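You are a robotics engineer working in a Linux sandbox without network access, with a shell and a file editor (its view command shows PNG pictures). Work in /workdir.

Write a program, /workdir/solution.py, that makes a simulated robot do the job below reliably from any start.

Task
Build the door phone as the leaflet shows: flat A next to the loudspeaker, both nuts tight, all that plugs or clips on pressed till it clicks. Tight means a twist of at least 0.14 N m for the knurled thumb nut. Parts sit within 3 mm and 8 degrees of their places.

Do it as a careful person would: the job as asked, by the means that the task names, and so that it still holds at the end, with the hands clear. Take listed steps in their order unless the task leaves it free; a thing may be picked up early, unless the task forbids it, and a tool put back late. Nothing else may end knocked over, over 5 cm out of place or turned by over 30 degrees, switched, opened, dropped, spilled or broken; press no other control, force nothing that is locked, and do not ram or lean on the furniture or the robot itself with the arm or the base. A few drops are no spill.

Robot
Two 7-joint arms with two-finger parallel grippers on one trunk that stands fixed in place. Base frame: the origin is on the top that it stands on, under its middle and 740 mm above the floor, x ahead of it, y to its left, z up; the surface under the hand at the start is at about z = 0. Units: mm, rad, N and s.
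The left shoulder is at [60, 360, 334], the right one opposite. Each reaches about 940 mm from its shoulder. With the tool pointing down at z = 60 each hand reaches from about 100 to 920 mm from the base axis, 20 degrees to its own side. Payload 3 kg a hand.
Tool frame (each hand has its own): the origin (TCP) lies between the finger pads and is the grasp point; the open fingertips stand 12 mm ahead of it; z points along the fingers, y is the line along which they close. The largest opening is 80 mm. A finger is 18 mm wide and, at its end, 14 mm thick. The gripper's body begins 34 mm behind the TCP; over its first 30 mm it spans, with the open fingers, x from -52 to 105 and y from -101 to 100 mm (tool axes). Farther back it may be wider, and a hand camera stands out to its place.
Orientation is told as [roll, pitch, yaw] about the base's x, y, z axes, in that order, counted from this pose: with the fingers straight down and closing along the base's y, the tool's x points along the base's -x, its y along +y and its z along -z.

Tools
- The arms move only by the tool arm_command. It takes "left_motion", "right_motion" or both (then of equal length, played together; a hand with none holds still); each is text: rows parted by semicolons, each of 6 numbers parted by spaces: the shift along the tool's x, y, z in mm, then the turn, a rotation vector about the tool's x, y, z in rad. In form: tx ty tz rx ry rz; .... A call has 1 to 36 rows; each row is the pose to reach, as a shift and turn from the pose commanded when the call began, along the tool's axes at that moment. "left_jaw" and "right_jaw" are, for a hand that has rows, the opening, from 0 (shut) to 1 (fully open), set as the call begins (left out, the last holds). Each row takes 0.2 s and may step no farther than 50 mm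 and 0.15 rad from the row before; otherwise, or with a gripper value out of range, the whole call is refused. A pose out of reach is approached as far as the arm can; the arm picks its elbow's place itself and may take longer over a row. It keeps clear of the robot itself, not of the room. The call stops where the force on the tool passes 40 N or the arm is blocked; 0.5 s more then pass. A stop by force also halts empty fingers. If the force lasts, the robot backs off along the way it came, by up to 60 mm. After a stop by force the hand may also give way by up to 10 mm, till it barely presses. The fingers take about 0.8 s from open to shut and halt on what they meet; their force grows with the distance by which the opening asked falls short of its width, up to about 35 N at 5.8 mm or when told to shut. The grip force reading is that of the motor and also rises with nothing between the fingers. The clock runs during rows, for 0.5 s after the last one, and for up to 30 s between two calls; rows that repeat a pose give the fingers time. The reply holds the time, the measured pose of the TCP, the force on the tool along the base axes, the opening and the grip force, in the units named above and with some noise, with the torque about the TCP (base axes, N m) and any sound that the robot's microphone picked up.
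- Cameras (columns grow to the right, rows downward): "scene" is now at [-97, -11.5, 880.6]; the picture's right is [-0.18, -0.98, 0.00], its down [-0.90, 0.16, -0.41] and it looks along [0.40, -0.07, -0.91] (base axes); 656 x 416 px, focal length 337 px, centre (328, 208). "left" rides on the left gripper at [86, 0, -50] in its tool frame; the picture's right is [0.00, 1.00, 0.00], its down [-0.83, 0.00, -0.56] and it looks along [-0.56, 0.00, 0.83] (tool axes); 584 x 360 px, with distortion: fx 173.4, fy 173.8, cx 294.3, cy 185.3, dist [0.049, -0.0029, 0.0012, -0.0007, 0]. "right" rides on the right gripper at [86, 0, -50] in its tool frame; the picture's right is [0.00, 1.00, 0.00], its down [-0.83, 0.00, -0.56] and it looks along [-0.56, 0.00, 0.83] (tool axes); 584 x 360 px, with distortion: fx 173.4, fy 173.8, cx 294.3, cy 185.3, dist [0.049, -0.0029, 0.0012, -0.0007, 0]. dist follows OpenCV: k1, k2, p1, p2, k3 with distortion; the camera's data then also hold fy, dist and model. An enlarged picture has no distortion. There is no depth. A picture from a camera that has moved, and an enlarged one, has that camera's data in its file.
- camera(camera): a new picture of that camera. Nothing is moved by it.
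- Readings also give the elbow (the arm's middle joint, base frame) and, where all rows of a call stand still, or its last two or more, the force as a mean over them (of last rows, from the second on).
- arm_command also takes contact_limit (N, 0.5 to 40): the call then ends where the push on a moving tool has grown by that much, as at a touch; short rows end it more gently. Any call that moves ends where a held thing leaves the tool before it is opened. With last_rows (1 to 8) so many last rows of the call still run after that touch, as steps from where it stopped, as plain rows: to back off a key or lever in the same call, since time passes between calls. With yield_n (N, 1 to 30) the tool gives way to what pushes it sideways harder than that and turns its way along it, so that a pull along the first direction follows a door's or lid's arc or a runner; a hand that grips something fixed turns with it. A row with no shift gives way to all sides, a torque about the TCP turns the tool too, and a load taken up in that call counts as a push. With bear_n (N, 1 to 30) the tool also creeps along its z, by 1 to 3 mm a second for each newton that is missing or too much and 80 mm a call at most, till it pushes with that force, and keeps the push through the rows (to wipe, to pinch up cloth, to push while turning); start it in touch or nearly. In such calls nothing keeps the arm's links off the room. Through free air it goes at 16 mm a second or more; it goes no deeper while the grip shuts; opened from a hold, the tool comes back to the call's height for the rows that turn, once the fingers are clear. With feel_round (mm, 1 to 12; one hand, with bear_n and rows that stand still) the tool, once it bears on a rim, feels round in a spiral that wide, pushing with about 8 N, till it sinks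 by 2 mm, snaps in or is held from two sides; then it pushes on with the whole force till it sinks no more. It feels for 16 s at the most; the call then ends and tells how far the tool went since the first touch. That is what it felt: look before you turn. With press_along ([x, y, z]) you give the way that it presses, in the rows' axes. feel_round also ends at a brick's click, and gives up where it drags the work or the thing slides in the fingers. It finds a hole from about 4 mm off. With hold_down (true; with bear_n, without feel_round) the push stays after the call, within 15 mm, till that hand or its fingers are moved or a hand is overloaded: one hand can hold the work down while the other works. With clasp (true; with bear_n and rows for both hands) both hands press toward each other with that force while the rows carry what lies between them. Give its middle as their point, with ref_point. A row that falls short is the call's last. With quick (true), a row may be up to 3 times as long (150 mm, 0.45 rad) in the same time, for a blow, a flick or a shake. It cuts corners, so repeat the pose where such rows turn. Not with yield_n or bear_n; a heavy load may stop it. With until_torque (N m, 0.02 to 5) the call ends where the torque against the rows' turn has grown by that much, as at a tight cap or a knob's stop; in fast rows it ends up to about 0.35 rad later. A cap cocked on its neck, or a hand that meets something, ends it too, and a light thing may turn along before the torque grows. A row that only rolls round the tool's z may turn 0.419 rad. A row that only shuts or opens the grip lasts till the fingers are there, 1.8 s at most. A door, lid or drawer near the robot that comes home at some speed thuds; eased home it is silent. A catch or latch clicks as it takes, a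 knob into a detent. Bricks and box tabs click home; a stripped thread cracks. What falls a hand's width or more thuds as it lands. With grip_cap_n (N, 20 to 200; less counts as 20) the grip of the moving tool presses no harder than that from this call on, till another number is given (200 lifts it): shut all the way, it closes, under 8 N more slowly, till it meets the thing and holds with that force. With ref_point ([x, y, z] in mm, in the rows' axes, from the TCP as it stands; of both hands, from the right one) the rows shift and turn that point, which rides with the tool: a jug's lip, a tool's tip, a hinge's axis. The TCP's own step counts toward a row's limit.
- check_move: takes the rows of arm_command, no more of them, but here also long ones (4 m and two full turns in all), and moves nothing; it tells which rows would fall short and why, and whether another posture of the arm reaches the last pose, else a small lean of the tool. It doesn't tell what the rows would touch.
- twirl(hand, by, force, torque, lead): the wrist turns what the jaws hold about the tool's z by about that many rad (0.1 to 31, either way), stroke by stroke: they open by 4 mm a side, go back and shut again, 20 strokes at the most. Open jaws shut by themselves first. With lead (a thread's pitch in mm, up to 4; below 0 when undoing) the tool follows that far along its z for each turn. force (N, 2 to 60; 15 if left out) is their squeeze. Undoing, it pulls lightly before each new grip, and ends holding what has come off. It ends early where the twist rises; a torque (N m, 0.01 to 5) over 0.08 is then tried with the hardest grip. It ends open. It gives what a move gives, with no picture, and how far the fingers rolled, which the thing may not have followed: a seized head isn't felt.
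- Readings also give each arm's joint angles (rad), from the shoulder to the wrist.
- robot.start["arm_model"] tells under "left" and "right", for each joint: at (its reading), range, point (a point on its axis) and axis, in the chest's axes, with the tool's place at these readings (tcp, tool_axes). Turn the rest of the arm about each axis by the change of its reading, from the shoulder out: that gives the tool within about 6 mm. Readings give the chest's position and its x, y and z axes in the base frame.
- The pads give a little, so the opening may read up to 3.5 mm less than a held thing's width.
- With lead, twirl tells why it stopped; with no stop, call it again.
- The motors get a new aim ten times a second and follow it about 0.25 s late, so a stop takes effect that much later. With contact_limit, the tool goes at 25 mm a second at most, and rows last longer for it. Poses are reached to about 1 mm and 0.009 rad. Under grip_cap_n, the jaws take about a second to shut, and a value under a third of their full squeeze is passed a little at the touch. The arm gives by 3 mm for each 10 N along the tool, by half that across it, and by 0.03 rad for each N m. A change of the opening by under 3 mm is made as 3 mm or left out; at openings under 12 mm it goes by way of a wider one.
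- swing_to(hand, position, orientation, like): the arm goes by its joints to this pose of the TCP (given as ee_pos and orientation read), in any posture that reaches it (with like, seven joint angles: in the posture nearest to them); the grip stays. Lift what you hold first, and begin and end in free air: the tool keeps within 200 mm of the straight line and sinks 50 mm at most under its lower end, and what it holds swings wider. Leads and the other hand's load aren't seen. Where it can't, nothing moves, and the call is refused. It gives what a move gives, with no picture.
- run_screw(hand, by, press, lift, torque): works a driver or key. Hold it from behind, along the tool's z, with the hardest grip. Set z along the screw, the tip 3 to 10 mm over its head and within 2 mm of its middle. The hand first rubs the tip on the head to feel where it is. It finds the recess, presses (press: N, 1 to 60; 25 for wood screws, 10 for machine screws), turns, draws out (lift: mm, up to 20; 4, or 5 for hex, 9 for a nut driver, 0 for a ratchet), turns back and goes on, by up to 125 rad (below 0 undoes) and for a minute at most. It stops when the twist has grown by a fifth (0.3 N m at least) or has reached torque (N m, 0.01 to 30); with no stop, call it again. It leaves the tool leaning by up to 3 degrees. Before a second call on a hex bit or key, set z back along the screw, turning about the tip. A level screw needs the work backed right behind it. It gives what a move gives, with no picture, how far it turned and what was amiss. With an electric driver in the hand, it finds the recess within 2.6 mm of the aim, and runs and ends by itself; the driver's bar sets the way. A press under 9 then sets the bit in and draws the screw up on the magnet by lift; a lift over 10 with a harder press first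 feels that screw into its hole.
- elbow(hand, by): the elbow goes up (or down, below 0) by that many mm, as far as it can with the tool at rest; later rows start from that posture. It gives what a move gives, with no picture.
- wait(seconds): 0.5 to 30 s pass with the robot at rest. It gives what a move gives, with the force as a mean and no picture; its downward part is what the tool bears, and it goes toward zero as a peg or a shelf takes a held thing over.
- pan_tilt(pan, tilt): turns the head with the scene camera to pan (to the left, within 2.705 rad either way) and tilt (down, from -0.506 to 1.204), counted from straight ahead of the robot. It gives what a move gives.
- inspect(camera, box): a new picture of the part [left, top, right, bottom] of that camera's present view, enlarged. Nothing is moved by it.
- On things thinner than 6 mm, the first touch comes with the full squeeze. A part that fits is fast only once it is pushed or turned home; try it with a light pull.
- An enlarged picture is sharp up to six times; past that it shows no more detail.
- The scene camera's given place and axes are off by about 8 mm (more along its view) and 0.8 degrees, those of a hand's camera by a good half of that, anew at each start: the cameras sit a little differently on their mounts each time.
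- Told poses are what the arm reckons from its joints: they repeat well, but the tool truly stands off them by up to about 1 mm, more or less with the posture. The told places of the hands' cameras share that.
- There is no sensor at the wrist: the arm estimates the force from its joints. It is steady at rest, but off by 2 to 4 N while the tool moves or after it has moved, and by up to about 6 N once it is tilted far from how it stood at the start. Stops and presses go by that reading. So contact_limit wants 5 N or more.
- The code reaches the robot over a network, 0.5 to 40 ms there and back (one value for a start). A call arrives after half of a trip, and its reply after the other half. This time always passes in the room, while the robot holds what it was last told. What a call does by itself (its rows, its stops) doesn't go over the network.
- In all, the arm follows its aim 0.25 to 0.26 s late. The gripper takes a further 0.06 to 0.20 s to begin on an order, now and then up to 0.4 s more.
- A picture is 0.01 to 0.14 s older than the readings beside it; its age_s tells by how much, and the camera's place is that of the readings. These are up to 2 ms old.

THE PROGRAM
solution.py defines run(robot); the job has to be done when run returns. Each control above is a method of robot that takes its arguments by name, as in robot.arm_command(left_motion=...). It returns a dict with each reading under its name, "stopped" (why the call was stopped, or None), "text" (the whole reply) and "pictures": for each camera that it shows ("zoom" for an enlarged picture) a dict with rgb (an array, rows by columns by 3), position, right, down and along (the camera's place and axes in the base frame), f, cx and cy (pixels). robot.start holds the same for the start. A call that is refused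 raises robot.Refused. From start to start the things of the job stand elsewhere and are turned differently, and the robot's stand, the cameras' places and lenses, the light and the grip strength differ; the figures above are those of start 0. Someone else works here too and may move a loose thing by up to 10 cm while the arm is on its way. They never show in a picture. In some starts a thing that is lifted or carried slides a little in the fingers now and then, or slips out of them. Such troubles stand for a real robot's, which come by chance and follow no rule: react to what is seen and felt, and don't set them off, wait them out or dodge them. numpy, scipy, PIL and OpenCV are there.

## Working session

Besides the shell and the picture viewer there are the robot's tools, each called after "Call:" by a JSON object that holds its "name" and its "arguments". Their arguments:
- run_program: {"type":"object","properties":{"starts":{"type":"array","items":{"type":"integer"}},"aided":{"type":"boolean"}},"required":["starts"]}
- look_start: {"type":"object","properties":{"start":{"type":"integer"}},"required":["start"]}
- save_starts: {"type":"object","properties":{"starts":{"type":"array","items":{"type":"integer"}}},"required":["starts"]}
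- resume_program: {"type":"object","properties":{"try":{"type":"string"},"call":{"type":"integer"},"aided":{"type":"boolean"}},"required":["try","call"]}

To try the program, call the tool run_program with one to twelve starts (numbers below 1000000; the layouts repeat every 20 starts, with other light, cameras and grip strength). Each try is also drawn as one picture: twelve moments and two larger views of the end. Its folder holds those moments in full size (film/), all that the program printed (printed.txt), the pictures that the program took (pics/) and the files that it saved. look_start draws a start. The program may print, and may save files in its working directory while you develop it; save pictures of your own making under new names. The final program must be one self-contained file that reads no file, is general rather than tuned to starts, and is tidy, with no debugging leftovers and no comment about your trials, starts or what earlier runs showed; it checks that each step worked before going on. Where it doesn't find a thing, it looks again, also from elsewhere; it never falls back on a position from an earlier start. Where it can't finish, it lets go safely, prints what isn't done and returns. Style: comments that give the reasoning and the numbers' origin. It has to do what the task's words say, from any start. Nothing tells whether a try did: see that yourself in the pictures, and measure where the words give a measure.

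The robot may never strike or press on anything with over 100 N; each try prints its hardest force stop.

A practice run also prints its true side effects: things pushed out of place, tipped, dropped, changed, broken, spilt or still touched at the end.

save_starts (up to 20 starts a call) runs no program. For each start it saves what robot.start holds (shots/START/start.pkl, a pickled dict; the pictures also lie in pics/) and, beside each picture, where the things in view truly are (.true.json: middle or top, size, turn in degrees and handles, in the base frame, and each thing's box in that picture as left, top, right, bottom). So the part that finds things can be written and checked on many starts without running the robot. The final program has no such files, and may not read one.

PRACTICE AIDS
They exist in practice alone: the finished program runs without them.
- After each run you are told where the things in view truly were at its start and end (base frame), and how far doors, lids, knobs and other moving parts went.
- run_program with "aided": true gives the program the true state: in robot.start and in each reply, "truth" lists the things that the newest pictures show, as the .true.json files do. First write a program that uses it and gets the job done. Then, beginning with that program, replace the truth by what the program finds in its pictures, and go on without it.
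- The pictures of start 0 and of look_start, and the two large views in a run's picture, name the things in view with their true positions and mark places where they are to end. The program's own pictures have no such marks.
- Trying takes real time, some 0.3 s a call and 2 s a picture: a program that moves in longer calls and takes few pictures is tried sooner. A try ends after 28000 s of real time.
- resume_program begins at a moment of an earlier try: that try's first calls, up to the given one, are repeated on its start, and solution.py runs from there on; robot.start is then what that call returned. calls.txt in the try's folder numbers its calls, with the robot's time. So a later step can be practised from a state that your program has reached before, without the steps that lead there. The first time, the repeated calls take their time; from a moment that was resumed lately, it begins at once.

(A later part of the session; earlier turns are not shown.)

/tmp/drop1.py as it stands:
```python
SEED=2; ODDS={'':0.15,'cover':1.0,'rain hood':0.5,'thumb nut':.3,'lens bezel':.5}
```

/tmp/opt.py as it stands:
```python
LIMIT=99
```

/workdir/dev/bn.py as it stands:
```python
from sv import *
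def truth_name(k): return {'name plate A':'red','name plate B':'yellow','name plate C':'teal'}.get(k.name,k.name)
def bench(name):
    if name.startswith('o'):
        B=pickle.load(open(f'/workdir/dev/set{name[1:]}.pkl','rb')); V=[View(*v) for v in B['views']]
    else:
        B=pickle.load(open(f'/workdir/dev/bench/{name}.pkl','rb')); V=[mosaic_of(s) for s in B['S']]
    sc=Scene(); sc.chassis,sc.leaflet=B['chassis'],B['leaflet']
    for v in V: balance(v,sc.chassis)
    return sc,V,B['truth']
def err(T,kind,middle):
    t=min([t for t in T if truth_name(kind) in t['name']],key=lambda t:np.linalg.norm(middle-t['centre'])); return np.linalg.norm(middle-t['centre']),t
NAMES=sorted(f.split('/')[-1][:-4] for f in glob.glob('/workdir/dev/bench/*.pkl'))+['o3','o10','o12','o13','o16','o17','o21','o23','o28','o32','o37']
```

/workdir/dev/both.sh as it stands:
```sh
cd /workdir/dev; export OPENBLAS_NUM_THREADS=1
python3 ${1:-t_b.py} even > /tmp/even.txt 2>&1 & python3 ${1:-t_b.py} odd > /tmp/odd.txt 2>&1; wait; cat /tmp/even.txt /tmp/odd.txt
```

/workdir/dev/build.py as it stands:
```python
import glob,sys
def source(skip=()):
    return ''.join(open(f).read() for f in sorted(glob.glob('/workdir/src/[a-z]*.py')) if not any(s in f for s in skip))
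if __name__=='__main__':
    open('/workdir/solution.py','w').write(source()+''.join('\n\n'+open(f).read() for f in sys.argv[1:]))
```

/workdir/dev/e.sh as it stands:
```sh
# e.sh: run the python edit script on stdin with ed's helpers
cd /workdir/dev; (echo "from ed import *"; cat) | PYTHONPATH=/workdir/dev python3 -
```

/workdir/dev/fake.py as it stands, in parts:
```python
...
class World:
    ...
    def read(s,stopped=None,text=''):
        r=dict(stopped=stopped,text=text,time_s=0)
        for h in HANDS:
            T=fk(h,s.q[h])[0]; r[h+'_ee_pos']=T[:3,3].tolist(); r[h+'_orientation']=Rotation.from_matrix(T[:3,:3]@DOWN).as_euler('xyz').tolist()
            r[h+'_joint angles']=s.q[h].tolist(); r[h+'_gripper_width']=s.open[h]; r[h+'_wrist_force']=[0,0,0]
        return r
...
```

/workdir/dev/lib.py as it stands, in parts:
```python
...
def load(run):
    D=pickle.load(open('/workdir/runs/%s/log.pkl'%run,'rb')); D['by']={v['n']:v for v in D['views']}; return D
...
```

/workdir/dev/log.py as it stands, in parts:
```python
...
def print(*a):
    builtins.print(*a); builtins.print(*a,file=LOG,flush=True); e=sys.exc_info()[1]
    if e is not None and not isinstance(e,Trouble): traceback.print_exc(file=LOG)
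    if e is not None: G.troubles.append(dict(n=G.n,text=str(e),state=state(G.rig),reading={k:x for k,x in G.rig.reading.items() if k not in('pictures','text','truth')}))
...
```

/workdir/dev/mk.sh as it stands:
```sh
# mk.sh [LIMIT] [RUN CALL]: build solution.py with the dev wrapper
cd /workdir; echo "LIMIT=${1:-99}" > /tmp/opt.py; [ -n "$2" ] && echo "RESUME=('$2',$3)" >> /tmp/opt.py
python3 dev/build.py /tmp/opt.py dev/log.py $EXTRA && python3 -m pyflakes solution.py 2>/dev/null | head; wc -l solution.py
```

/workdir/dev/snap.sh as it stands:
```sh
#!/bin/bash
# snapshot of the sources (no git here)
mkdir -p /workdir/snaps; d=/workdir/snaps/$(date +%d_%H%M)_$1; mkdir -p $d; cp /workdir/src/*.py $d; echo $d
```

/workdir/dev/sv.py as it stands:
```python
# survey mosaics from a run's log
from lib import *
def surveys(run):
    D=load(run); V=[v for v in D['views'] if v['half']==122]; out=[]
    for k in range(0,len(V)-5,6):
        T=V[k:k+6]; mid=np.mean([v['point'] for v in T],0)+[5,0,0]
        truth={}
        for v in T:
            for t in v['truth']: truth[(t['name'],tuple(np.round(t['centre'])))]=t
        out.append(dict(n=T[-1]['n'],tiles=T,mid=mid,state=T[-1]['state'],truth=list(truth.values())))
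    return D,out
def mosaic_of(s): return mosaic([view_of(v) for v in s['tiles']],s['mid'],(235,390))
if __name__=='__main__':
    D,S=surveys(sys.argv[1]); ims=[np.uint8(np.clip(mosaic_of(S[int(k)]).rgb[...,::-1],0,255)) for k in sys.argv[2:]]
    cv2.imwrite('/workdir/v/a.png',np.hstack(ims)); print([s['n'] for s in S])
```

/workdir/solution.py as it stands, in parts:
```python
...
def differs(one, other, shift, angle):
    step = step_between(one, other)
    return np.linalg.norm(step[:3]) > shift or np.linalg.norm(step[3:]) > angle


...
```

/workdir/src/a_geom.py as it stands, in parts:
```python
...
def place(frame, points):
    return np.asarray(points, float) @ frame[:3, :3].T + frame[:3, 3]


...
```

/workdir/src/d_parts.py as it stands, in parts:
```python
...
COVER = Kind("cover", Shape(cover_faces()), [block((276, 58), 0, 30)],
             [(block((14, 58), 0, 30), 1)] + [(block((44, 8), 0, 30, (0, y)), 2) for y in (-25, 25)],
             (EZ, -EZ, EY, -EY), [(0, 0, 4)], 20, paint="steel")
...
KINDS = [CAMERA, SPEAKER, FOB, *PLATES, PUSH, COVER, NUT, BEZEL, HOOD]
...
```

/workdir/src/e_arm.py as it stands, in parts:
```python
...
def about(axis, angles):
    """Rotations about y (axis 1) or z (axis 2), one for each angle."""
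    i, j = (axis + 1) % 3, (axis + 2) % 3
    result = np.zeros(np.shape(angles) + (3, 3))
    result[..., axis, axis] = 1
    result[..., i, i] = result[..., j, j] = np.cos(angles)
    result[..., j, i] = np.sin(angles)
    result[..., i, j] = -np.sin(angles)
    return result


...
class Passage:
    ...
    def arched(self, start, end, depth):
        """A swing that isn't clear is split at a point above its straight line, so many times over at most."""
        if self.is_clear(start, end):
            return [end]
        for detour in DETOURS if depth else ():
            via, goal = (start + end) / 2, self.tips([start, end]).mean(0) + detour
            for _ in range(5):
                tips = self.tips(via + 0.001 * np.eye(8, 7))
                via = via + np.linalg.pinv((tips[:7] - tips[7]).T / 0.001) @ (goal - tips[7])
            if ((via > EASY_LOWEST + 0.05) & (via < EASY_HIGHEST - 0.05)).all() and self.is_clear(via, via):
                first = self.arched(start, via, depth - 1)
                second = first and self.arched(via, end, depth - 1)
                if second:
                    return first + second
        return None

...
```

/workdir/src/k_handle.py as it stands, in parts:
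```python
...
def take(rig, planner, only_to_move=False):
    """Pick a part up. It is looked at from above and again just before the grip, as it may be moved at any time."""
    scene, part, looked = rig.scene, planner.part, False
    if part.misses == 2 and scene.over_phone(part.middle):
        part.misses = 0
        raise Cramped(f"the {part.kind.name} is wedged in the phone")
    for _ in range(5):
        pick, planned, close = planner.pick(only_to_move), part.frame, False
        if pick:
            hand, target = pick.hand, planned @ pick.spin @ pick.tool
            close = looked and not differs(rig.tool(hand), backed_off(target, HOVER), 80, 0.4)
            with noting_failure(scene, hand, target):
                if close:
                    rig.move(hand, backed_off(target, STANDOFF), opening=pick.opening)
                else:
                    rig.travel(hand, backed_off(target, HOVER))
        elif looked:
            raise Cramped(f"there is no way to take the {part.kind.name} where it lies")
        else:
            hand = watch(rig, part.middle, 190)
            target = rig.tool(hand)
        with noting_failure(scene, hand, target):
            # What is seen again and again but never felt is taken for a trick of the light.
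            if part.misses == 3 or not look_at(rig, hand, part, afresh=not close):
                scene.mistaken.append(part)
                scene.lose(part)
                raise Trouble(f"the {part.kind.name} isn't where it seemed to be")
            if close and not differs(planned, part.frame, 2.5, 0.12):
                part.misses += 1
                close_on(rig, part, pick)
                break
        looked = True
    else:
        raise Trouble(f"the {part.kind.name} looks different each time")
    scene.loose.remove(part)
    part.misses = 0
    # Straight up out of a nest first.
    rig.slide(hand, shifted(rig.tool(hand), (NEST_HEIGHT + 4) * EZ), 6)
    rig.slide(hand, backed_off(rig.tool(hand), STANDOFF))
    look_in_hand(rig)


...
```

```bash
cd /workdir && bash dev/e.sh <<'EOF'
sub('src/e_arm.py',('"""Rotations about y (axis 1) or z (axis 2), one for each angle."""','"""Rotations about x (axis 0), y or z, one for each angle."""'))
sub('src/k_handle.py',
('''    scene, part, looked = rig.scene, planner.part, False
''','''    scene, part, pick, planned = rig.scene, planner.part, None, planner.part.frame
'''),
('''    for _ in range(5):
        pick, planned, close = planner.pick(only_to_move), part.frame, False
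        if pick:
            hand, target = pick.hand, planned @ pick.spin @ pick.tool
            close = looked and not differs''','''    for looks in range(5):
        # Two plans that are about as good could take turns for ever, so in the end a part that lies still keeps its plan.
        if looks < 2 or not pick or differs(planned, part.frame, 1, 0.06):
            pick = planner.pick(only_to_move)
        planned, close = part.frame, False
        if pick:
            hand, target = pick.hand, planned @ pick.spin @ pick.tool
            close = looks and not differs'''),
('''        elif looked:
''','''        elif looks:
'''),
('''                break
        looked = True
    else:''','''                break
    else:'''))
EOF
python3 dev/build.py && python3 -m pyflakes solution.py; python3 dev/unused.py; awk 'length>125{print FILENAME": "FNR": "length}' src/*.py; bash dev/both.sh 2>&1 | tail -60
```

```text
125 max line 2915 lines
649 """An open box of 2 mm sheet; its holes show from both sides."""
669 """Three walls 3 mm thick; the side walls slope down toward the open end and have a lead-in below."""
802 CAPTION = Shape([(rect(144, 7, DECAL, (0, -70.5)), "white")], 2)  # the line of print on the board
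long 1186 125
1815 # Nests, sockets and print could pass for the colourless parts; the vivid ones may stand in nests.
1839 LET_GO = 4.0  # mm by which the jaws open to let go; smaller changes aren't made exactly
2244 # The print is light on the dark plates and dark on the yellow one.
2679 # It ends open, unless it holds what has come off.
2794 print(f"Looking again: {trouble}.")
2883 print(f"{kind.name}: {trouble}")
2909 print(f"Stopped: {trouble}.")
2913 print(f"The hands aren't clear: {trouble}.")
2915 print("Not built in: " + ", ".join(left) + "." if left else "The door phone is built.")
Still running in the background as job /tmp/bash_jobs.1000/c69315a4df5d (pid 19591).
python3.13: No module named pyflakes
```

```bash
cd /workdir; tail -n +14 /tmp/bash_jobs.1000/c69315a4df5d/stdout | cut -c1-200
```

```text
2915 print("Not built in: " + ", ".join(left) + "." if left else "The door phone is built.")
0 29s loud 0.77(t9/0) | false cove 0.56 cove 0.54
2 24s  | false cove 0.55 cove 0.49
44 41s push 0.52 hood 0.50 | false cove 0.55 cove 0.55
49 35s push 0.51 push 0.50 hood 0.41 | false cove 0.55 cove 0.55
50 29s modu 0.55(d7) A 0.60(d4) push 0.48 push 0.40 | false cove 0.55 cove 0.53
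52 39s beze 0.71(d4) | false cove 0.54 cove 0.53
54 33s loud 0.79(t8/0) push 0.51 hood 0.41(d10)(t10/0) | false cove 0.56 cove 0.55
56 31s hood 0.47 | false cove 0.56 cove 0.55
58 36s push 0.47 | false cove 0.56 cove 0.54
66 26s push 0.49 push 0.46(d5) | false cove 0.55 cove 0.55
7 40s push 0.50 | false cove 0.56 cove 0.55
o3 46s nut 0.62(t26/0) | false cove 0.43 nut 0.42
o12 44s push 0.51 beze 0.72(d5) | false cove 0.52 beze 0.48
o16 33s hood 0.50 | false cove 0.53 cove 0.53
o21 31s hood 0.43(d11) | false cove 0.56 cove 0.56
o28 35s hood 0.47 | false cove 0.55 cove 0.55
o37 23s  | false cove 0.56 cove 0.55
MB 373
1 42s loud 0.80(t8/0) | false cove 0.56 cove 0.56
43 26s read 0.59(d5) push 0.48 | false cove 0.56 cove 0.55
46 29s loud 0.78(t10/0) push 0.51 push 0.50 | false cove 0.56 cove 0.54
5 25s loud 0.81(t8/0) | false cove 0.56 cove 0.55
51 35s push 0.51 push 0.51 push 0.41 | false cove 0.55 cove 0.53
53 26s modu 0.65(d5) | false cove 0.56 cove 0.55
55 23s loud 0.81(t8/0) push 0.56(t89/81) | false cove 0.55 cove 0.55
57 25s  | false cove 0.55 cove 0.54
59 33s  | false cove 0.55 cove 0.55
69 38s push 0.51 push 0.50 push 0.44 hood 0.39(d6) | false cove 0.54 cove 0.53
8 35s loud 0.80(t8/0) B 0.56(d9)(t20/90) | false cove 0.56 cove 0.53
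o10 45s modu 0.59(d7) push 0.41 | false cove 0.51 cove 0.44
o13 44s  | false cove 0.48 cove 0.43
o17 26s push 0.52 | false cove 0.49 cove 0.46
o23 25s read 0.62(d6) push 0.50 | false cove 0.56 cove 0.54
o32 27s push 0.48 push 0.48 beze 0.69(d5) | false cove 0.55 cove 0.53
MB 359
```

```bash
cd /workdir/dev; cat t_b.py; bash snap.sh upside_down
```

```text
# t_b.py NAMES|even|odd : run the finder, print what is amiss, keep all hypotheses
import bn,resource
from bn import *
import lib
names=NAMES[0::2] if sys.argv[1]=='even' else NAMES[1::2] if sys.argv[1]=='odd' else sys.argv[1:]
_s=lib.sightings_of; H=[]
def so(*a):
    r=_s(*a); H.extend(r); return r
lib.sightings_of=so
for name in names:
    sc,V,T=bench(name); t0=time.time(); H.clear()
    F=lib.search(sc,V,[k for k in KINDS for _ in k.seats],place(sc.chassis,[0,23,0]),(200,580),[],least=FAINT); o=[]
    for k in KINDS:
        for p in F:
            if p.kind is k:
                d,t=err(T,k,p.middle); tilt=np.degrees(np.arccos(np.clip(p.frame[2,2],-1,1)))
                if d>4 or abs(tilt-t['tilt'])>8 or p.score<.52: o.append('%s %.2f'%(k.name.split()[-1][:4],p.score)+('(d%.0f)'%d if d>4 else '')+('(t%d/%d)'%(tilt,t['tilt']) if abs(tilt-t['tilt'])>8 else ''))
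        if sum(p.kind is k for p in F)<len(k.seats): o.append('MISSING-'+k.name.split()[-1])
    false=sorted([(round(float(p.score),2),p.kind.name.split()[-1][:4]) for p in H if err(T,p.kind,p.middle)[0]>15],reverse=True)[:2]
    print(name,'%.0fs'%(time.time()-t0),' '.join(o),'| false',*['%s %.2f'%(n,s) for s,n in false],flush=True)
    pickle.dump([(KINDS.index(p.kind),p.frame,p.score,any(p is q for q in F)) for p in H],open(f'/workdir/dev/bench/{name}.hyp','wb'))
print('MB',resource.getrusage(0).ru_maxrss//1024)
/workdir/snaps/03_0711_upside_down
```

```bash
cd /workdir/dev; cat > t55.py <<'EOF'
from bn import *
for name in ('0','44','o3','o12','53'):
    sc,V,T=bench(name); H=pickle.load(open(f'/workdir/dev/bench/{name}.hyp','rb'))
    print(name,[(t['centre'],t['yaw']) for t in T if 'cover' in t['name']][:1])
    for k,f,s,ch in sorted(H,key=lambda h:-h[2]):
        if KINDS[k] is COVER: print('   %.2f'%s,place(f,COVER.shape.middle).round(),'tilt %d yaw %d'%(np.degrees(np.arccos(f[2,2])),np.degrees(np.arctan2(f[1,0],f[0,0]))),'*'*ch)
EOF
python3 t55.py
```

```text
0 [([425.0, -70.0, 24.0], -90.0)]
   0.81 [426. -70.  24.] tilt 0 yaw -89 *
   0.56 [426. -38.  24.] tilt 0 yaw -89 
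   0.54 [ 424. -103.   24.] tilt 0 yaw -89 
   0.48 [426. -70.  24.] tilt 179 yaw -89 
   0.36 [ 424. -103.   24.] tilt 179 yaw 90 
   0.34 [426. -10.  24.] tilt 179 yaw -90 
   0.34 [424. -90.  24.] tilt 179 yaw -89 
   0.33 [426. -51.  24.] tilt 179 yaw -89 
44 [([475.0, -70.0, 24.0], -90.0)]
   0.79 [475. -70.  24.] tilt 0 yaw -90 *
   0.55 [ 476. -103.   24.] tilt 0 yaw -89 
   0.55 [475. -38.  24.] tilt 0 yaw -90 
   0.39 [ 476. -103.   24.] tilt 179 yaw 90 
   0.38 [475. -67.  24.] tilt 179 yaw 89 
   0.35 [476. -89.  24.] tilt 179 yaw -89 
   0.32 [475. -51.  24.] tilt 179 yaw -90 
   0.17 [ 191. -489.   15.] tilt 180 yaw -91 
o3 [([425.0, -70.0, 24.0], -90.0)]
   0.55 [425. -71.  24.] tilt 0 yaw -90 *
   0.55 [425. -71.  24.] tilt 0 yaw -90 
   0.43 [425. -39.  24.] tilt 0 yaw -90 
   0.38 [ 300. -128.   94.] tilt 19 yaw -91 
   0.38 [425. -71.  24.] tilt 179 yaw -90 
   0.36 [425. -63.  24.] tilt 179 yaw -90 
   0.35 [425. -52.  24.] tilt 179 yaw 89 
   0.32 [ 297. -116.   91.] tilt 164 yaw 89 
   0.31 [422. -56.  39.] tilt 170 yaw -88 
   0.28 [299. -14.  98.] tilt 161 yaw -89 
   0.28 [392. -49.  52.] tilt 127 yaw 92 
   0.27 [ 295. -126.   84.] tilt 159 yaw 92 
   0.18 [ 141. -485.   15.] tilt 179 yaw -89 
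   0.18 [142. -14.  15.] tilt 179 yaw -91 
   0.14 [ 488. -418.   15.] tilt 175 yaw 90 
   0.14 [ 185. -137.   15.] tilt 177 yaw -89 
o12 [([475.0, 80.0, 24.0], -90.0)]
   0.55 [474.  81.  24.] tilt 0 yaw -90 *
   0.52 [475.  48.  24.] tilt 0 yaw -89 
   0.44 [475.  31.  24.] tilt 0 yaw 90 
   0.42 [474.  81.  24.] tilt 179 yaw 89 
   0.35 [474.  97.  24.] tilt 179 yaw -90 
   0.31 [475.  60.  24.] tilt 179 yaw -89 
   0.27 [474. 134.  24.] tilt 179 yaw -90 
   0.22 [500.  94.  45.] tilt 123 yaw -92 
   0.22 [482. -61.  70.] tilt 67 yaw 82 
   0.21 [478. 234. 106.] tilt 67 yaw -84 
   0.20 [473. 157. 111.] tilt 58 yaw -88 
   0.19 [470. 133. 102.] tilt 68 yaw -82 
   0.19 [ 191. -340.   15.] tilt 179 yaw -88 
   0.18 [475. 159. 107.] tilt 60 yaw 92 
   0.17 [480.  22.  94.] tilt 57 yaw -93 
   0.14 [479. -20.  84.] tilt 67 yaw 96 
53 [([420.0, 64.0, 24.0], -92.0)]
   0.82 [421.  64.  24.] tilt 0 yaw -91 *
   0.56 [422.  96.  24.] tilt 0 yaw -91 
   0.55 [419.  33.  24.] tilt 0 yaw -91 
   0.47 [420.  49.  24.] tilt 0 yaw 88 
   0.42 [420.  50.  24.] tilt 179 yaw -91 
   0.40 [421.  66.  24.] tilt 179 yaw 88 
   0.37 [419.  35.  24.] tilt 179 yaw 88 
   0.35 [422.  83.  24.] tilt 179 yaw -91 
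```

```bash
cd /workdir; EXTRA="/tmp/drop1.py dev/x_drop.py" bash dev/mk.sh 99; python3 -c "import ast;ast.parse(open('solution.py').read())"; free -m | head -2
```

```text
3048 solution.py
               total        used        free      shared  buff/cache   available
Mem:            3984         377        3315          13         547        3606
```

Call:
{"name": "run_program", "arguments": {"starts": [127,129,132,133,134,135,136,137], "aided": true}}

```text
start 127: the program ran to its end; ended at 1494 s after 810 calls; force stops 0; side effects: none; picture: runs/046_start127/film.png
truly, at the start (base frame, mm): round loudspeaker middle [320.0, 270.0, 17.0], turned -90.0 degrees; red name plate middle [374.0, -309.0, 7.0], turned 55.0 degrees; yellow name plate middle [331.0, -301.0, 13.0], turned -82.0 degrees; teal name plate middle [305.0, -110.0, 23.0], turned -90.0 degrees; door phone cover middle [475.0, 80.0, 24.0], turned -90.0 degrees; camera module middle [212.0, 284.0, 15.0], turned -128.0 degrees; fob reader middle [216.0, 111.0, 10.0], turned 49.0 degrees; steel bell push middle [478.0, -85.0, 15.0], turned 103.0 degrees; steel bell push middle [439.0, -180.0, 15.0], turned -145.0 degrees; knurled thumb nut middle [440.0, -93.0, 17.0], turned 28.0 degrees; knurled thumb nut middle [405.0, -160.0, 17.0], turned -166.0 degrees; lens bezel middle [438.0, -323.0, 6.0], turned 121.0 degrees; rain hood middle [468.0, 312.0, 35.0], turned -23.0 degrees; door phone leaflet middle [633.0, 80.0, 133.0], turned -90.0 degrees; green job board middle [390.0, 80.0, 9.0], turned -90.0 degrees; door phone chassis middle [340.0, 80.0, 30.0], turned -90.0 degrees
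truly, at the end (base frame, mm): red name plate middle [350.0, 90.0, 33.0], turned -90.0 degrees; yellow name plate middle [350.0, 57.0, 33.0], turned -90.0 degrees; teal name plate middle [350.0, 26.0, 33.0], turned -90.0 degrees; door phone cover middle [342.0, 81.0, 28.0], turned -90.0 degrees; steel bell push middle [326.0, 58.0, 33.0], turned -164.0 degrees; steel bell push middle [326.0, 26.0, 33.0], turned 0.0 degrees; steel bell push middle [326.0, 90.0, 33.0], turned -45.0 degrees; knurled thumb nut middle [341.0, -40.0, 50.0], turned -43.0 degrees; knurled thumb nut middle [341.0, 204.0, 50.0], turned 95.0 degrees; lens bezel middle [342.0, 171.0, 49.0], turned 153.0 degrees; rain hood middle [341.0, 191.0, 39.0], turned -90.0 degrees
camera module: the camera module doesn't sit right
lens bezel: the lens bezel slipped out of the fingers
lens bezel: the lens bezel looks different each time
The door phone is built.

start 129: the program ran to its end; ended at 1543 s after 842 calls; force stops 3, the hardest at 40 N; side effects: none; picture: runs/046_start129/film.png
truly, at the start (base frame, mm): round loudspeaker middle [301.0, 261.0, 17.0], turned -128.0 degrees; red name plate middle [278.0, -255.0, 22.0], turned 69.0 degrees; yellow name plate middle [423.0, -231.0, 22.0], turned -30.0 degrees; teal name plate middle [305.0, -110.0, 23.0], turned -90.0 degrees; door phone cover middle [475.0, 80.0, 24.0], turned -90.0 degrees; camera module middle [320.0, 330.0, 25.0], turned -90.0 degrees; fob reader middle [223.0, 274.0, 10.0], turned 127.0 degrees; steel bell push middle [408.0, 31.0, 16.0], turned -86.0 degrees; steel bell push middle [395.0, -147.0, 16.0], turned 177.0 degrees; steel bell push middle [393.0, -195.0, 16.0], turned 175.0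 degrees; knurled thumb nut middle [402.0, -96.0, 17.0], turned 87.0 degrees; knurled thumb nut middle [348.0, -178.0, 17.0], turned 41.0 degrees; lens bezel middle [260.0, -331.0, 6.0], turned 85.0 degrees; rain hood middle [407.0, 367.0, 35.0], turned 45.0 degrees; door phone leaflet middle [633.0, 80.0, 133.0], turned -90.0 degrees; green job board middle [390.0, 80.0, 9.0], turned -90.0 degrees
truly, at the end (base frame, mm): red name plate middle [349.0, 89.0, 33.0], turned -90.0 degrees; yellow name plate middle [349.0, 57.0, 33.0], turned -90.0 degrees; teal name plate middle [349.0, 25.0, 33.0], turned -90.0 degrees; door phone cover middle [341.0, 80.0, 28.0], turned -90.0 degrees; steel bell push middle [325.0, 57.0, 33.0], turned -75.0 degrees; steel bell push middle [325.0, 25.0, 33.0], turned -45.0 degrees; steel bell push middle [325.0, 89.0, 33.0], turned 165.0 degrees; knurled thumb nut middle [340.0, -41.0, 50.0], turned 19.0 degrees; knurled thumb nut middle [341.0, 203.0, 50.0], turned 148.0 degrees; lens bezel middle [341.0, 170.0, 49.0], turned 57.0 degrees; rain hood middle [341.0, 190.0, 39.0], turned -90.0 degrees
name plate A: the name plate A slipped out of the fingers
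name plate C: the name plate C slipped out of the fingers
bell push: the bell push slipped out of the fingers
rain hood: the rain hood slipped out of the fingers
rain hood: the rain hood isn't where it seemed to be
The door phone is built.

start 132: the program ran to its end; ended at 1175 s after 645 calls; force stops 0; side effects: none; picture: runs/046_start132/film.png
truly, at the start (base frame, mm): round loudspeaker middle [375.0, 261.0, 17.0], turned -153.0 degrees; red name plate middle [406.0, -329.0, 13.0], turned -125.0 degrees; yellow name plate middle [398.0, -187.0, 22.0], turned 139.0 degrees; teal name plate middle [305.0, -110.0, 23.0], turned -90.0 degrees; door phone cover middle [475.0, 80.0, 24.0], turned -90.0 degrees; camera module middle [242.0, 201.0, 19.0], turned 52.0 degrees; fob reader middle [212.0, 296.0, 10.0], turned 180.0 degrees; steel bell push middle [415.0, 22.0, 15.0], turned 56.0 degrees; steel bell push middle [435.0, -234.0, 15.0], turned -145.0 degrees; knurled thumb nut middle [402.0, -116.0, 17.0], turned -8.0 degrees; knurled thumb nut middle [435.0, -180.0, 17.0], turned -90.0 degrees; lens bezel middle [428.0, -286.0, 12.0], turned -21.0 degrees; rain hood middle [465.0, 327.0, 35.0], turned -93.0 degrees; door phone leaflet middle [638.0, 61.0, 133.0], turned -90.0 degrees; green job board middle [390.0, 80.0, 9.0], turned -90.0 degrees; door phone chassis middle [340.0, 80.0, 30.0], turned -90.0 degrees
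truly, at the end (base frame, mm): round loudspeaker middle [340.0, 129.0, 27.0], turned -3.0 degrees; red name plate middle [349.0, 89.0, 33.0], turned -90.0 degrees; yellow name plate middle [349.0, 57.0, 33.0], turned -90.0 degrees; teal name plate middle [349.0, 25.0, 33.0], turned -90.0 degrees; door phone cover middle [341.0, 81.0, 28.0], turned -90.0 degrees; steel bell push middle [324.0, 25.0, 33.0], turned -45.0 degrees; steel bell push middle [325.0, 57.0, 33.0], turned -165.0 degrees; steel bell push middle [325.0, 89.0, 33.0], turned 15.0 degrees; knurled thumb nut middle [340.0, -41.0, 50.0], turned -16.0 degrees; knurled thumb nut middle [341.0, 203.0, 50.0], turned -69.0 degrees; lens bezel middle [341.0, 171.0, 49.0], turned -173.0 degrees; rain hood middle [341.0, 190.0, 39.0], turned -90.0 degrees
cover: the cover slipped out of the fingers
thumb nut: the thumb nut slipped out of the fingers
The door phone is built.

start 133: the program ran to its end; ended at 1405 s after 749 calls; force stops 0; side effects: none; picture: runs/046_start133/film.png
truly, at the start (base frame, mm): round loudspeaker middle [281.0, 231.0, 17.0], turned -95.0 degrees; red name plate middle [293.0, -355.0, 7.0], turned 10.0 degrees; yellow name plate middle [319.0, -194.0, 22.0], turned -47.0 degrees; teal name plate middle [440.0, -152.0, 22.0], turned -159.0 degrees; door phone cover middle [420.0, 64.0, 24.0], turned -92.0 degrees; camera module middle [194.0, 256.0, 19.0], turned -143.0 degrees; fob reader middle [270.0, 345.0, 20.0], turned -90.0 degrees; steel bell push middle [399.0, -133.0, 15.0], turned 66.0 degrees; steel bell push middle [284.0, -298.0, 15.0], turned 103.0 degrees; steel bell push middle [351.0, -252.0, 16.0], turned 166.0 degrees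; knurled thumb nut middle [357.0, -130.0, 17.0], turned -13.0 degrees; knurled thumb nut middle [386.0, -221.0, 17.0], turned -168.0 degrees; lens bezel middle [360.0, -385.0, 6.0], turned -106.0 degrees; rain hood middle [357.0, 350.0, 35.0], turned 151.0 degrees; door phone leaflet middle [583.0, 30.0, 133.0], turned -90.0 degrees; green job board middle [340.0, 30.0, 9.0], turned -90.0 degrees
truly, at the end (base frame, mm): red name plate middle [300.0, 39.0, 33.0], turned -90.0 degrees; yellow name plate middle [300.0, 7.0, 33.0], turned -90.0 degrees; teal name plate middle [300.0, -25.0, 33.0], turned -89.0 degrees; door phone cover middle [291.0, 31.0, 28.0], turned -90.0 degrees; steel bell push middle [275.0, -24.0, 33.0], turned -45.0 degrees; steel bell push middle [275.0, 8.0, 33.0], turned -15.0 degrees; steel bell push middle [275.0, 40.0, 33.0], turned 14.0 degrees; knurled thumb nut middle [291.0, -90.0, 50.0], turned -131.0 degrees; knurled thumb nut middle [291.0, 154.0, 50.0], turned -39.0 degrees; lens bezel middle [291.0, 121.0, 49.0], turned 120.0 degrees; rain hood middle [291.0, 141.0, 39.0], turned -90.0 degrees
fob reader: the fob reader slipped out of the fingers
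bell push: the right hand didn't get to [526. -93. 390.]
cover: the cover slipped out of the fingers
rain hood: the rain hood didn't click
The door phone is built.

start 134: the program ran to its end; ended at 1428 s after 771 calls; force stops 0; side effects: none; picture: runs/046_start134/film.png
truly, at the start (base frame, mm): round loudspeaker middle [320.0, 220.0, 17.0], turned -90.0 degrees; red name plate middle [375.0, -248.0, 22.0], turned -26.0 degrees; yellow name plate middle [289.0, -369.0, 13.0], turned 85.0 degrees; teal name plate middle [341.0, -148.0, 22.0], turned 12.0 degrees; door phone cover middle [475.0, 30.0, 24.0], turned -90.0 degrees; camera module middle [322.0, 377.0, 24.0], turned -148.0 degrees; fob reader middle [212.0, 227.0, 10.0], turned 77.0 degrees; steel bell push middle [401.0, -143.0, 16.0], turned -76.0 degrees; knurled thumb nut middle [461.0, -188.0, 17.0], turned 92.0 degrees; knurled thumb nut middle [435.0, -230.0, 17.0], turned -90.0 degrees; lens bezel middle [449.0, -373.0, 6.0], turned 151.0 degrees; rain hood middle [398.0, 264.0, 35.0], turned 119.0 degrees; door phone leaflet middle [637.0, 9.0, 133.0], turned -91.0 degrees; green job board middle [390.0, 30.0, 9.0], turned -90.0 degrees; door phone chassis middle [340.0, 30.0, 30.0], turned -90.0 degrees
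truly, at the end (base frame, mm): red name plate middle [350.0, 40.0, 33.0], turned -90.0 degrees; yellow name plate middle [350.0, 7.0, 33.0], turned -90.0 degrees; teal name plate middle [350.0, -24.0, 33.0], turned -90.0 degrees; door phone cover middle [341.0, 32.0, 28.0], turned -90.0 degrees; steel bell push middle [325.0, -25.0, 33.0], turned -80.0 degrees; steel bell push middle [325.0, 7.0, 33.0], turned -90.0 degrees; steel bell push middle [325.0, 39.0, 33.0], turned 0.0 degrees; knurled thumb nut middle [341.0, -91.0, 50.0], turned 57.0 degrees; knurled thumb nut middle [341.0, 153.0, 50.0], turned -2.0 degrees; lens bezel middle [341.0, 122.0, 49.0], turned 167.0 degrees; rain hood middle [341.0, 140.0, 39.0], turned -90.0 degrees
camera module: the camera module slipped out of the fingers
name plate A: the name plate A isn't where it seemed to be
lens bezel: the lens bezel slipped out of the fingers
rain hood: the rain hood slipped out of the fingers
The door phone is built.

start 135: the program ran to its end; ended at 1807 s after 1029 calls; force stops 0; side effects: none; picture: runs/046_start135/film.png
truly, at the start (base frame, mm): round loudspeaker middle [270.0, 220.0, 17.0], turned -90.0 degrees; red name plate middle [387.0, -358.0, 13.0], turned 78.0 degrees; yellow name plate middle [322.0, -325.0, 22.0], turned 132.0 degrees; teal name plate middle [255.0, -160.0, 23.0], turned -90.0 degrees; door phone cover middle [425.0, 30.0, 24.0], turned -90.0 degrees; camera module middle [184.0, 175.0, 15.0], turned 9.0 degrees; fob reader middle [299.0, 350.0, 19.0], turned -3.0 degrees; knurled thumb nut middle [356.0, -135.0, 17.0], turned 57.0 degrees; knurled thumb nut middle [377.0, -213.0, 17.0], turned -25.0 degrees; lens bezel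 middle [390.0, -318.0, 15.0], turned 37.0 degrees; rain hood middle [428.0, 313.0, 35.0], turned -6.0 degrees; door phone leaflet middle [586.0, 31.0, 133.0], turned -90.0 degrees; green job board middle [340.0, 30.0, 9.0], turned -90.0 degrees; door phone chassis middle [290.0, 30.0, 30.0], turned -90.0 degrees
truly, at the end (base frame, mm): red name plate middle [298.0, 39.0, 33.0], turned -91.0 degrees; yellow name plate middle [298.0, 7.0, 33.0], turned -90.0 degrees; teal name plate middle [298.0, -25.0, 33.0], turned -91.0 degrees; door phone cover middle [289.0, 31.0, 28.0], turned -90.0 degrees; steel bell push middle [274.0, -25.0, 33.0], turned -15.0 degrees; steel bell push middle [274.0, 39.0, 33.0], turned -144.0 degrees; steel bell push middle [274.0, 7.0, 33.0], turned -165.0 degrees; knurled thumb nut middle [289.0, 153.0, 50.0], turned -164.0 degrees; knurled thumb nut middle [290.0, -91.0, 50.0], turned -31.0 degrees; lens bezel middle [289.0, 121.0, 49.0], turned 128.0 degrees; rain hood middle [289.0, 140.0, 39.0], turned -90.0 degrees
fob reader: the fob reader slipped out of the fingers
bell push: the bell push slipped out of the fingers
bell push: the bell push isn't where it seemed to be
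bell push: the bell push isn't where it seemed to be
bell push: the bell push isn't where it seemed to be
cover: the cover slipped out of the fingers
thumb nut: the thumb nut slipped out of the fingers
thumb nut: the thumb nut slipped out of the fingers
rain hood: the rain hood slipped out of the fingers
rain hood: the rain hood isn't where it seemed to be
rain hood: the rain hood isn't where it seemed to be
rain hood: the rain hood isn't where it seemed to be
The door phone is built.

start 136: the program ran to its end; ended at 1750 s after 1054 calls; force stops 0; side effects: none; picture: runs/046_start136/film.png
truly, at the start (base frame, mm): round loudspeaker middle [299.0, 61.0, 17.0], turned -171.0 degrees; red name plate middle [292.0, -364.0, 22.0], turned -92.0 degrees; yellow name plate middle [250.0, -498.0, 7.0], turned 31.0 degrees; teal name plate middle [408.0, -338.0, 22.0], turned -151.0 degrees; door phone cover middle [375.0, -120.0, 24.0], turned -90.0 degrees; camera module middle [159.0, -100.0, 24.0], turned -129.0 degrees; fob reader middle [255.0, 211.0, 19.0], turned -156.0 degrees; steel bell push middle [306.0, -292.0, 15.0], turned -168.0 degrees; steel bell push middle [257.0, -443.0, 15.0], turned -129.0 degrees; knurled thumb nut middle [335.0, -320.0, 17.0], turned -90.0 degrees; knurled thumb nut middle [335.0, -380.0, 17.0], turned -90.0 degrees; lens bezel middle [340.0, -515.0, 6.0], turned -138.0 degrees; rain hood middle [285.0, 136.0, 35.0], turned -94.0 degrees; door phone leaflet middle [533.0, -120.0, 133.0], turned -90.0 degrees
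truly, at the end (base frame, mm): red name plate middle [250.0, -113.0, 33.0], turned -90.0 degrees; yellow name plate middle [250.0, -145.0, 33.0], turned -90.0 degrees; teal name plate middle [250.0, -176.0, 33.0], turned -90.0 degrees; door phone cover middle [241.0, -121.0, 28.0], turned -90.0 degrees; steel bell push middle [225.0, -177.0, 33.0], turned 135.0 degrees; steel bell push middle [225.0, -113.0, 33.0], turned -29.0 degrees; steel bell push middle [225.0, -145.0, 33.0], turned 13.0 degrees; knurled thumb nut middle [241.0, -243.0, 50.0], turned 138.0 degrees; knurled thumb nut middle [241.0, 1.0, 50.0], turned -128.0 degrees; lens bezel middle [241.0, -31.0, 49.0], turned -63.0 degrees; rain hood middle [241.0, -12.0, 39.0], turned -90.0 degrees
name plate B: the name plate B isn't where it seemed to be
lens bezel: the lens bezel slipped out of the fingers
lens bezel: the lens bezel isn't where it seemed to be
lens bezel: the lens bezel isn't where it seemed to be
lens bezel: the left hand didn't get hold of the lens bezel
lens bezel: the lens bezel isn't where it seemed to be
lens bezel: the lens bezel isn't where it seemed to be
lens bezel: the lens bezel isn't where it seemed to be
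lens bezel: the lens bezel isn't where it seemed to be
lens bezel: the lens bezel isn't where it seemed to be
lens bezel: the lens bezel isn't where it seemed to be
The door phone is built.

start 137: the program ran to its end; ended at 1944 s after 1173 calls; force stops 0; side effects: none; picture: runs/046_start137/film.png
truly, at the start (base frame, mm): round loudspeaker middle [329.0, 285.0, 17.0], turned 100.0 degrees; red name plate middle [302.0, -255.0, 22.0], turned 58.0 degrees; yellow name plate middle [289.0, -189.0, 22.0], turned -40.0 degrees; teal name plate middle [372.0, -133.0, 22.0], turned 174.0 degrees; door phone cover middle [450.0, 80.0, 24.0], turned -91.0 degrees; camera module middle [221.0, 177.0, 15.0], turned -125.0 degrees; fob reader middle [238.0, 278.0, 13.0], turned -148.0 degrees; steel bell push middle [502.0, 4.0, 15.0], turned -122.0 degrees; steel bell push middle [366.0, -291.0, 6.0], turned -89.0 degrees; steel bell push middle [400.0, -193.0, 15.0], turned 141.0 degrees; knurled thumb nut middle [446.0, -109.0, 17.0], turned -56.0 degrees; knurled thumb nut middle [435.0, -180.0, 17.0], turned -90.0 degrees; lens bezel middle [250.0, -342.0, 6.0], turned -11.0 degrees; rain hood middle [505.0, 353.0, 35.0], turned -78.0 degrees; door phone leaflet middle [633.0, 80.0, 133.0], turned -90.0 degrees; green job board middle [390.0, 80.0, 9.0], turned -90.0 degrees
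truly, at the end (base frame, mm): red name plate middle [349.0, 88.0, 33.0], turned -90.0 degrees; yellow name plate middle [349.0, 56.0, 33.0], turned -90.0 degrees; teal name plate middle [349.0, 24.0, 33.0], turned -90.0 degrees; door phone cover middle [340.0, 80.0, 28.0], turned -90.0 degrees; steel bell push middle [325.0, 89.0, 33.0], turned 60.0 degrees; steel bell push middle [325.0, 25.0, 33.0], turned 75.0 degrees; steel bell push middle [325.0, 57.0, 33.0], turned -165.0 degrees; knurled thumb nut middle [340.0, -41.0, 50.0], turned 43.0 degrees; knurled thumb nut middle [341.0, 203.0, 50.0], turned -160.0 degrees; lens bezel middle [340.0, 170.0, 50.0], turned -82.0 degrees; rain hood middle [502.0, 353.0, 35.0], turned -84.0 degrees
name plate A: the name plate A slipped out of the fingers
name plate A: the left hand didn't get hold of the name plate A
name plate A: the left hand didn't get hold of the name plate A
name plate A: the left hand didn't get hold of the name plate A
name plate A: the left hand didn't get hold of the name plate A
name plate A: the right arm finds no way to [410. 313. 119.]
cover: the cover slipped out of the fingers
cover: the cover isn't where it seemed to be
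cover: the cover didn't go in
lens bezel: the lens bezel slipped out of the fingers
lens bezel: the lens bezel isn't where it seemed to be
lens bezel: the lens bezel isn't where it seemed to be
lens bezel: the lens bezel isn't where it seemed to be
lens bezel: the lens bezel can't be shoved either
lens bezel: the lens bezel isn't where it seemed to be
lens bezel: the left hand didn't get hold of the lens bezel
lens bezel: the lens bezel isn't where it seemed to be
lens bezel: the lens bezel isn't where it seemed to be
lens bezel: the lens bezel isn't where it seemed to be
lens bezel: the lens bezel isn't where it seemed to be
lens bezel: the lens bezel isn't where it seemed to be
lens bezel: the lens bezel isn't where it seemed to be
lens bezel: the lens bezel isn't where it seemed to be
lens bezel: the lens bezel isn't where it seemed to be
lens bezel: the lens bezel isn't where it seemed to be
lens bezel: the lens bezel isn't where it seemed to be
lens bezel: the lens bezel isn't where it seemed to be
lens bezel: the lens bezel isn't where it seemed to be
lens bezel: the lens bezel isn't where it seemed to be
Stopped: gave up on the lens bezel.
Not built in: lens bezel, rain hood.
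```

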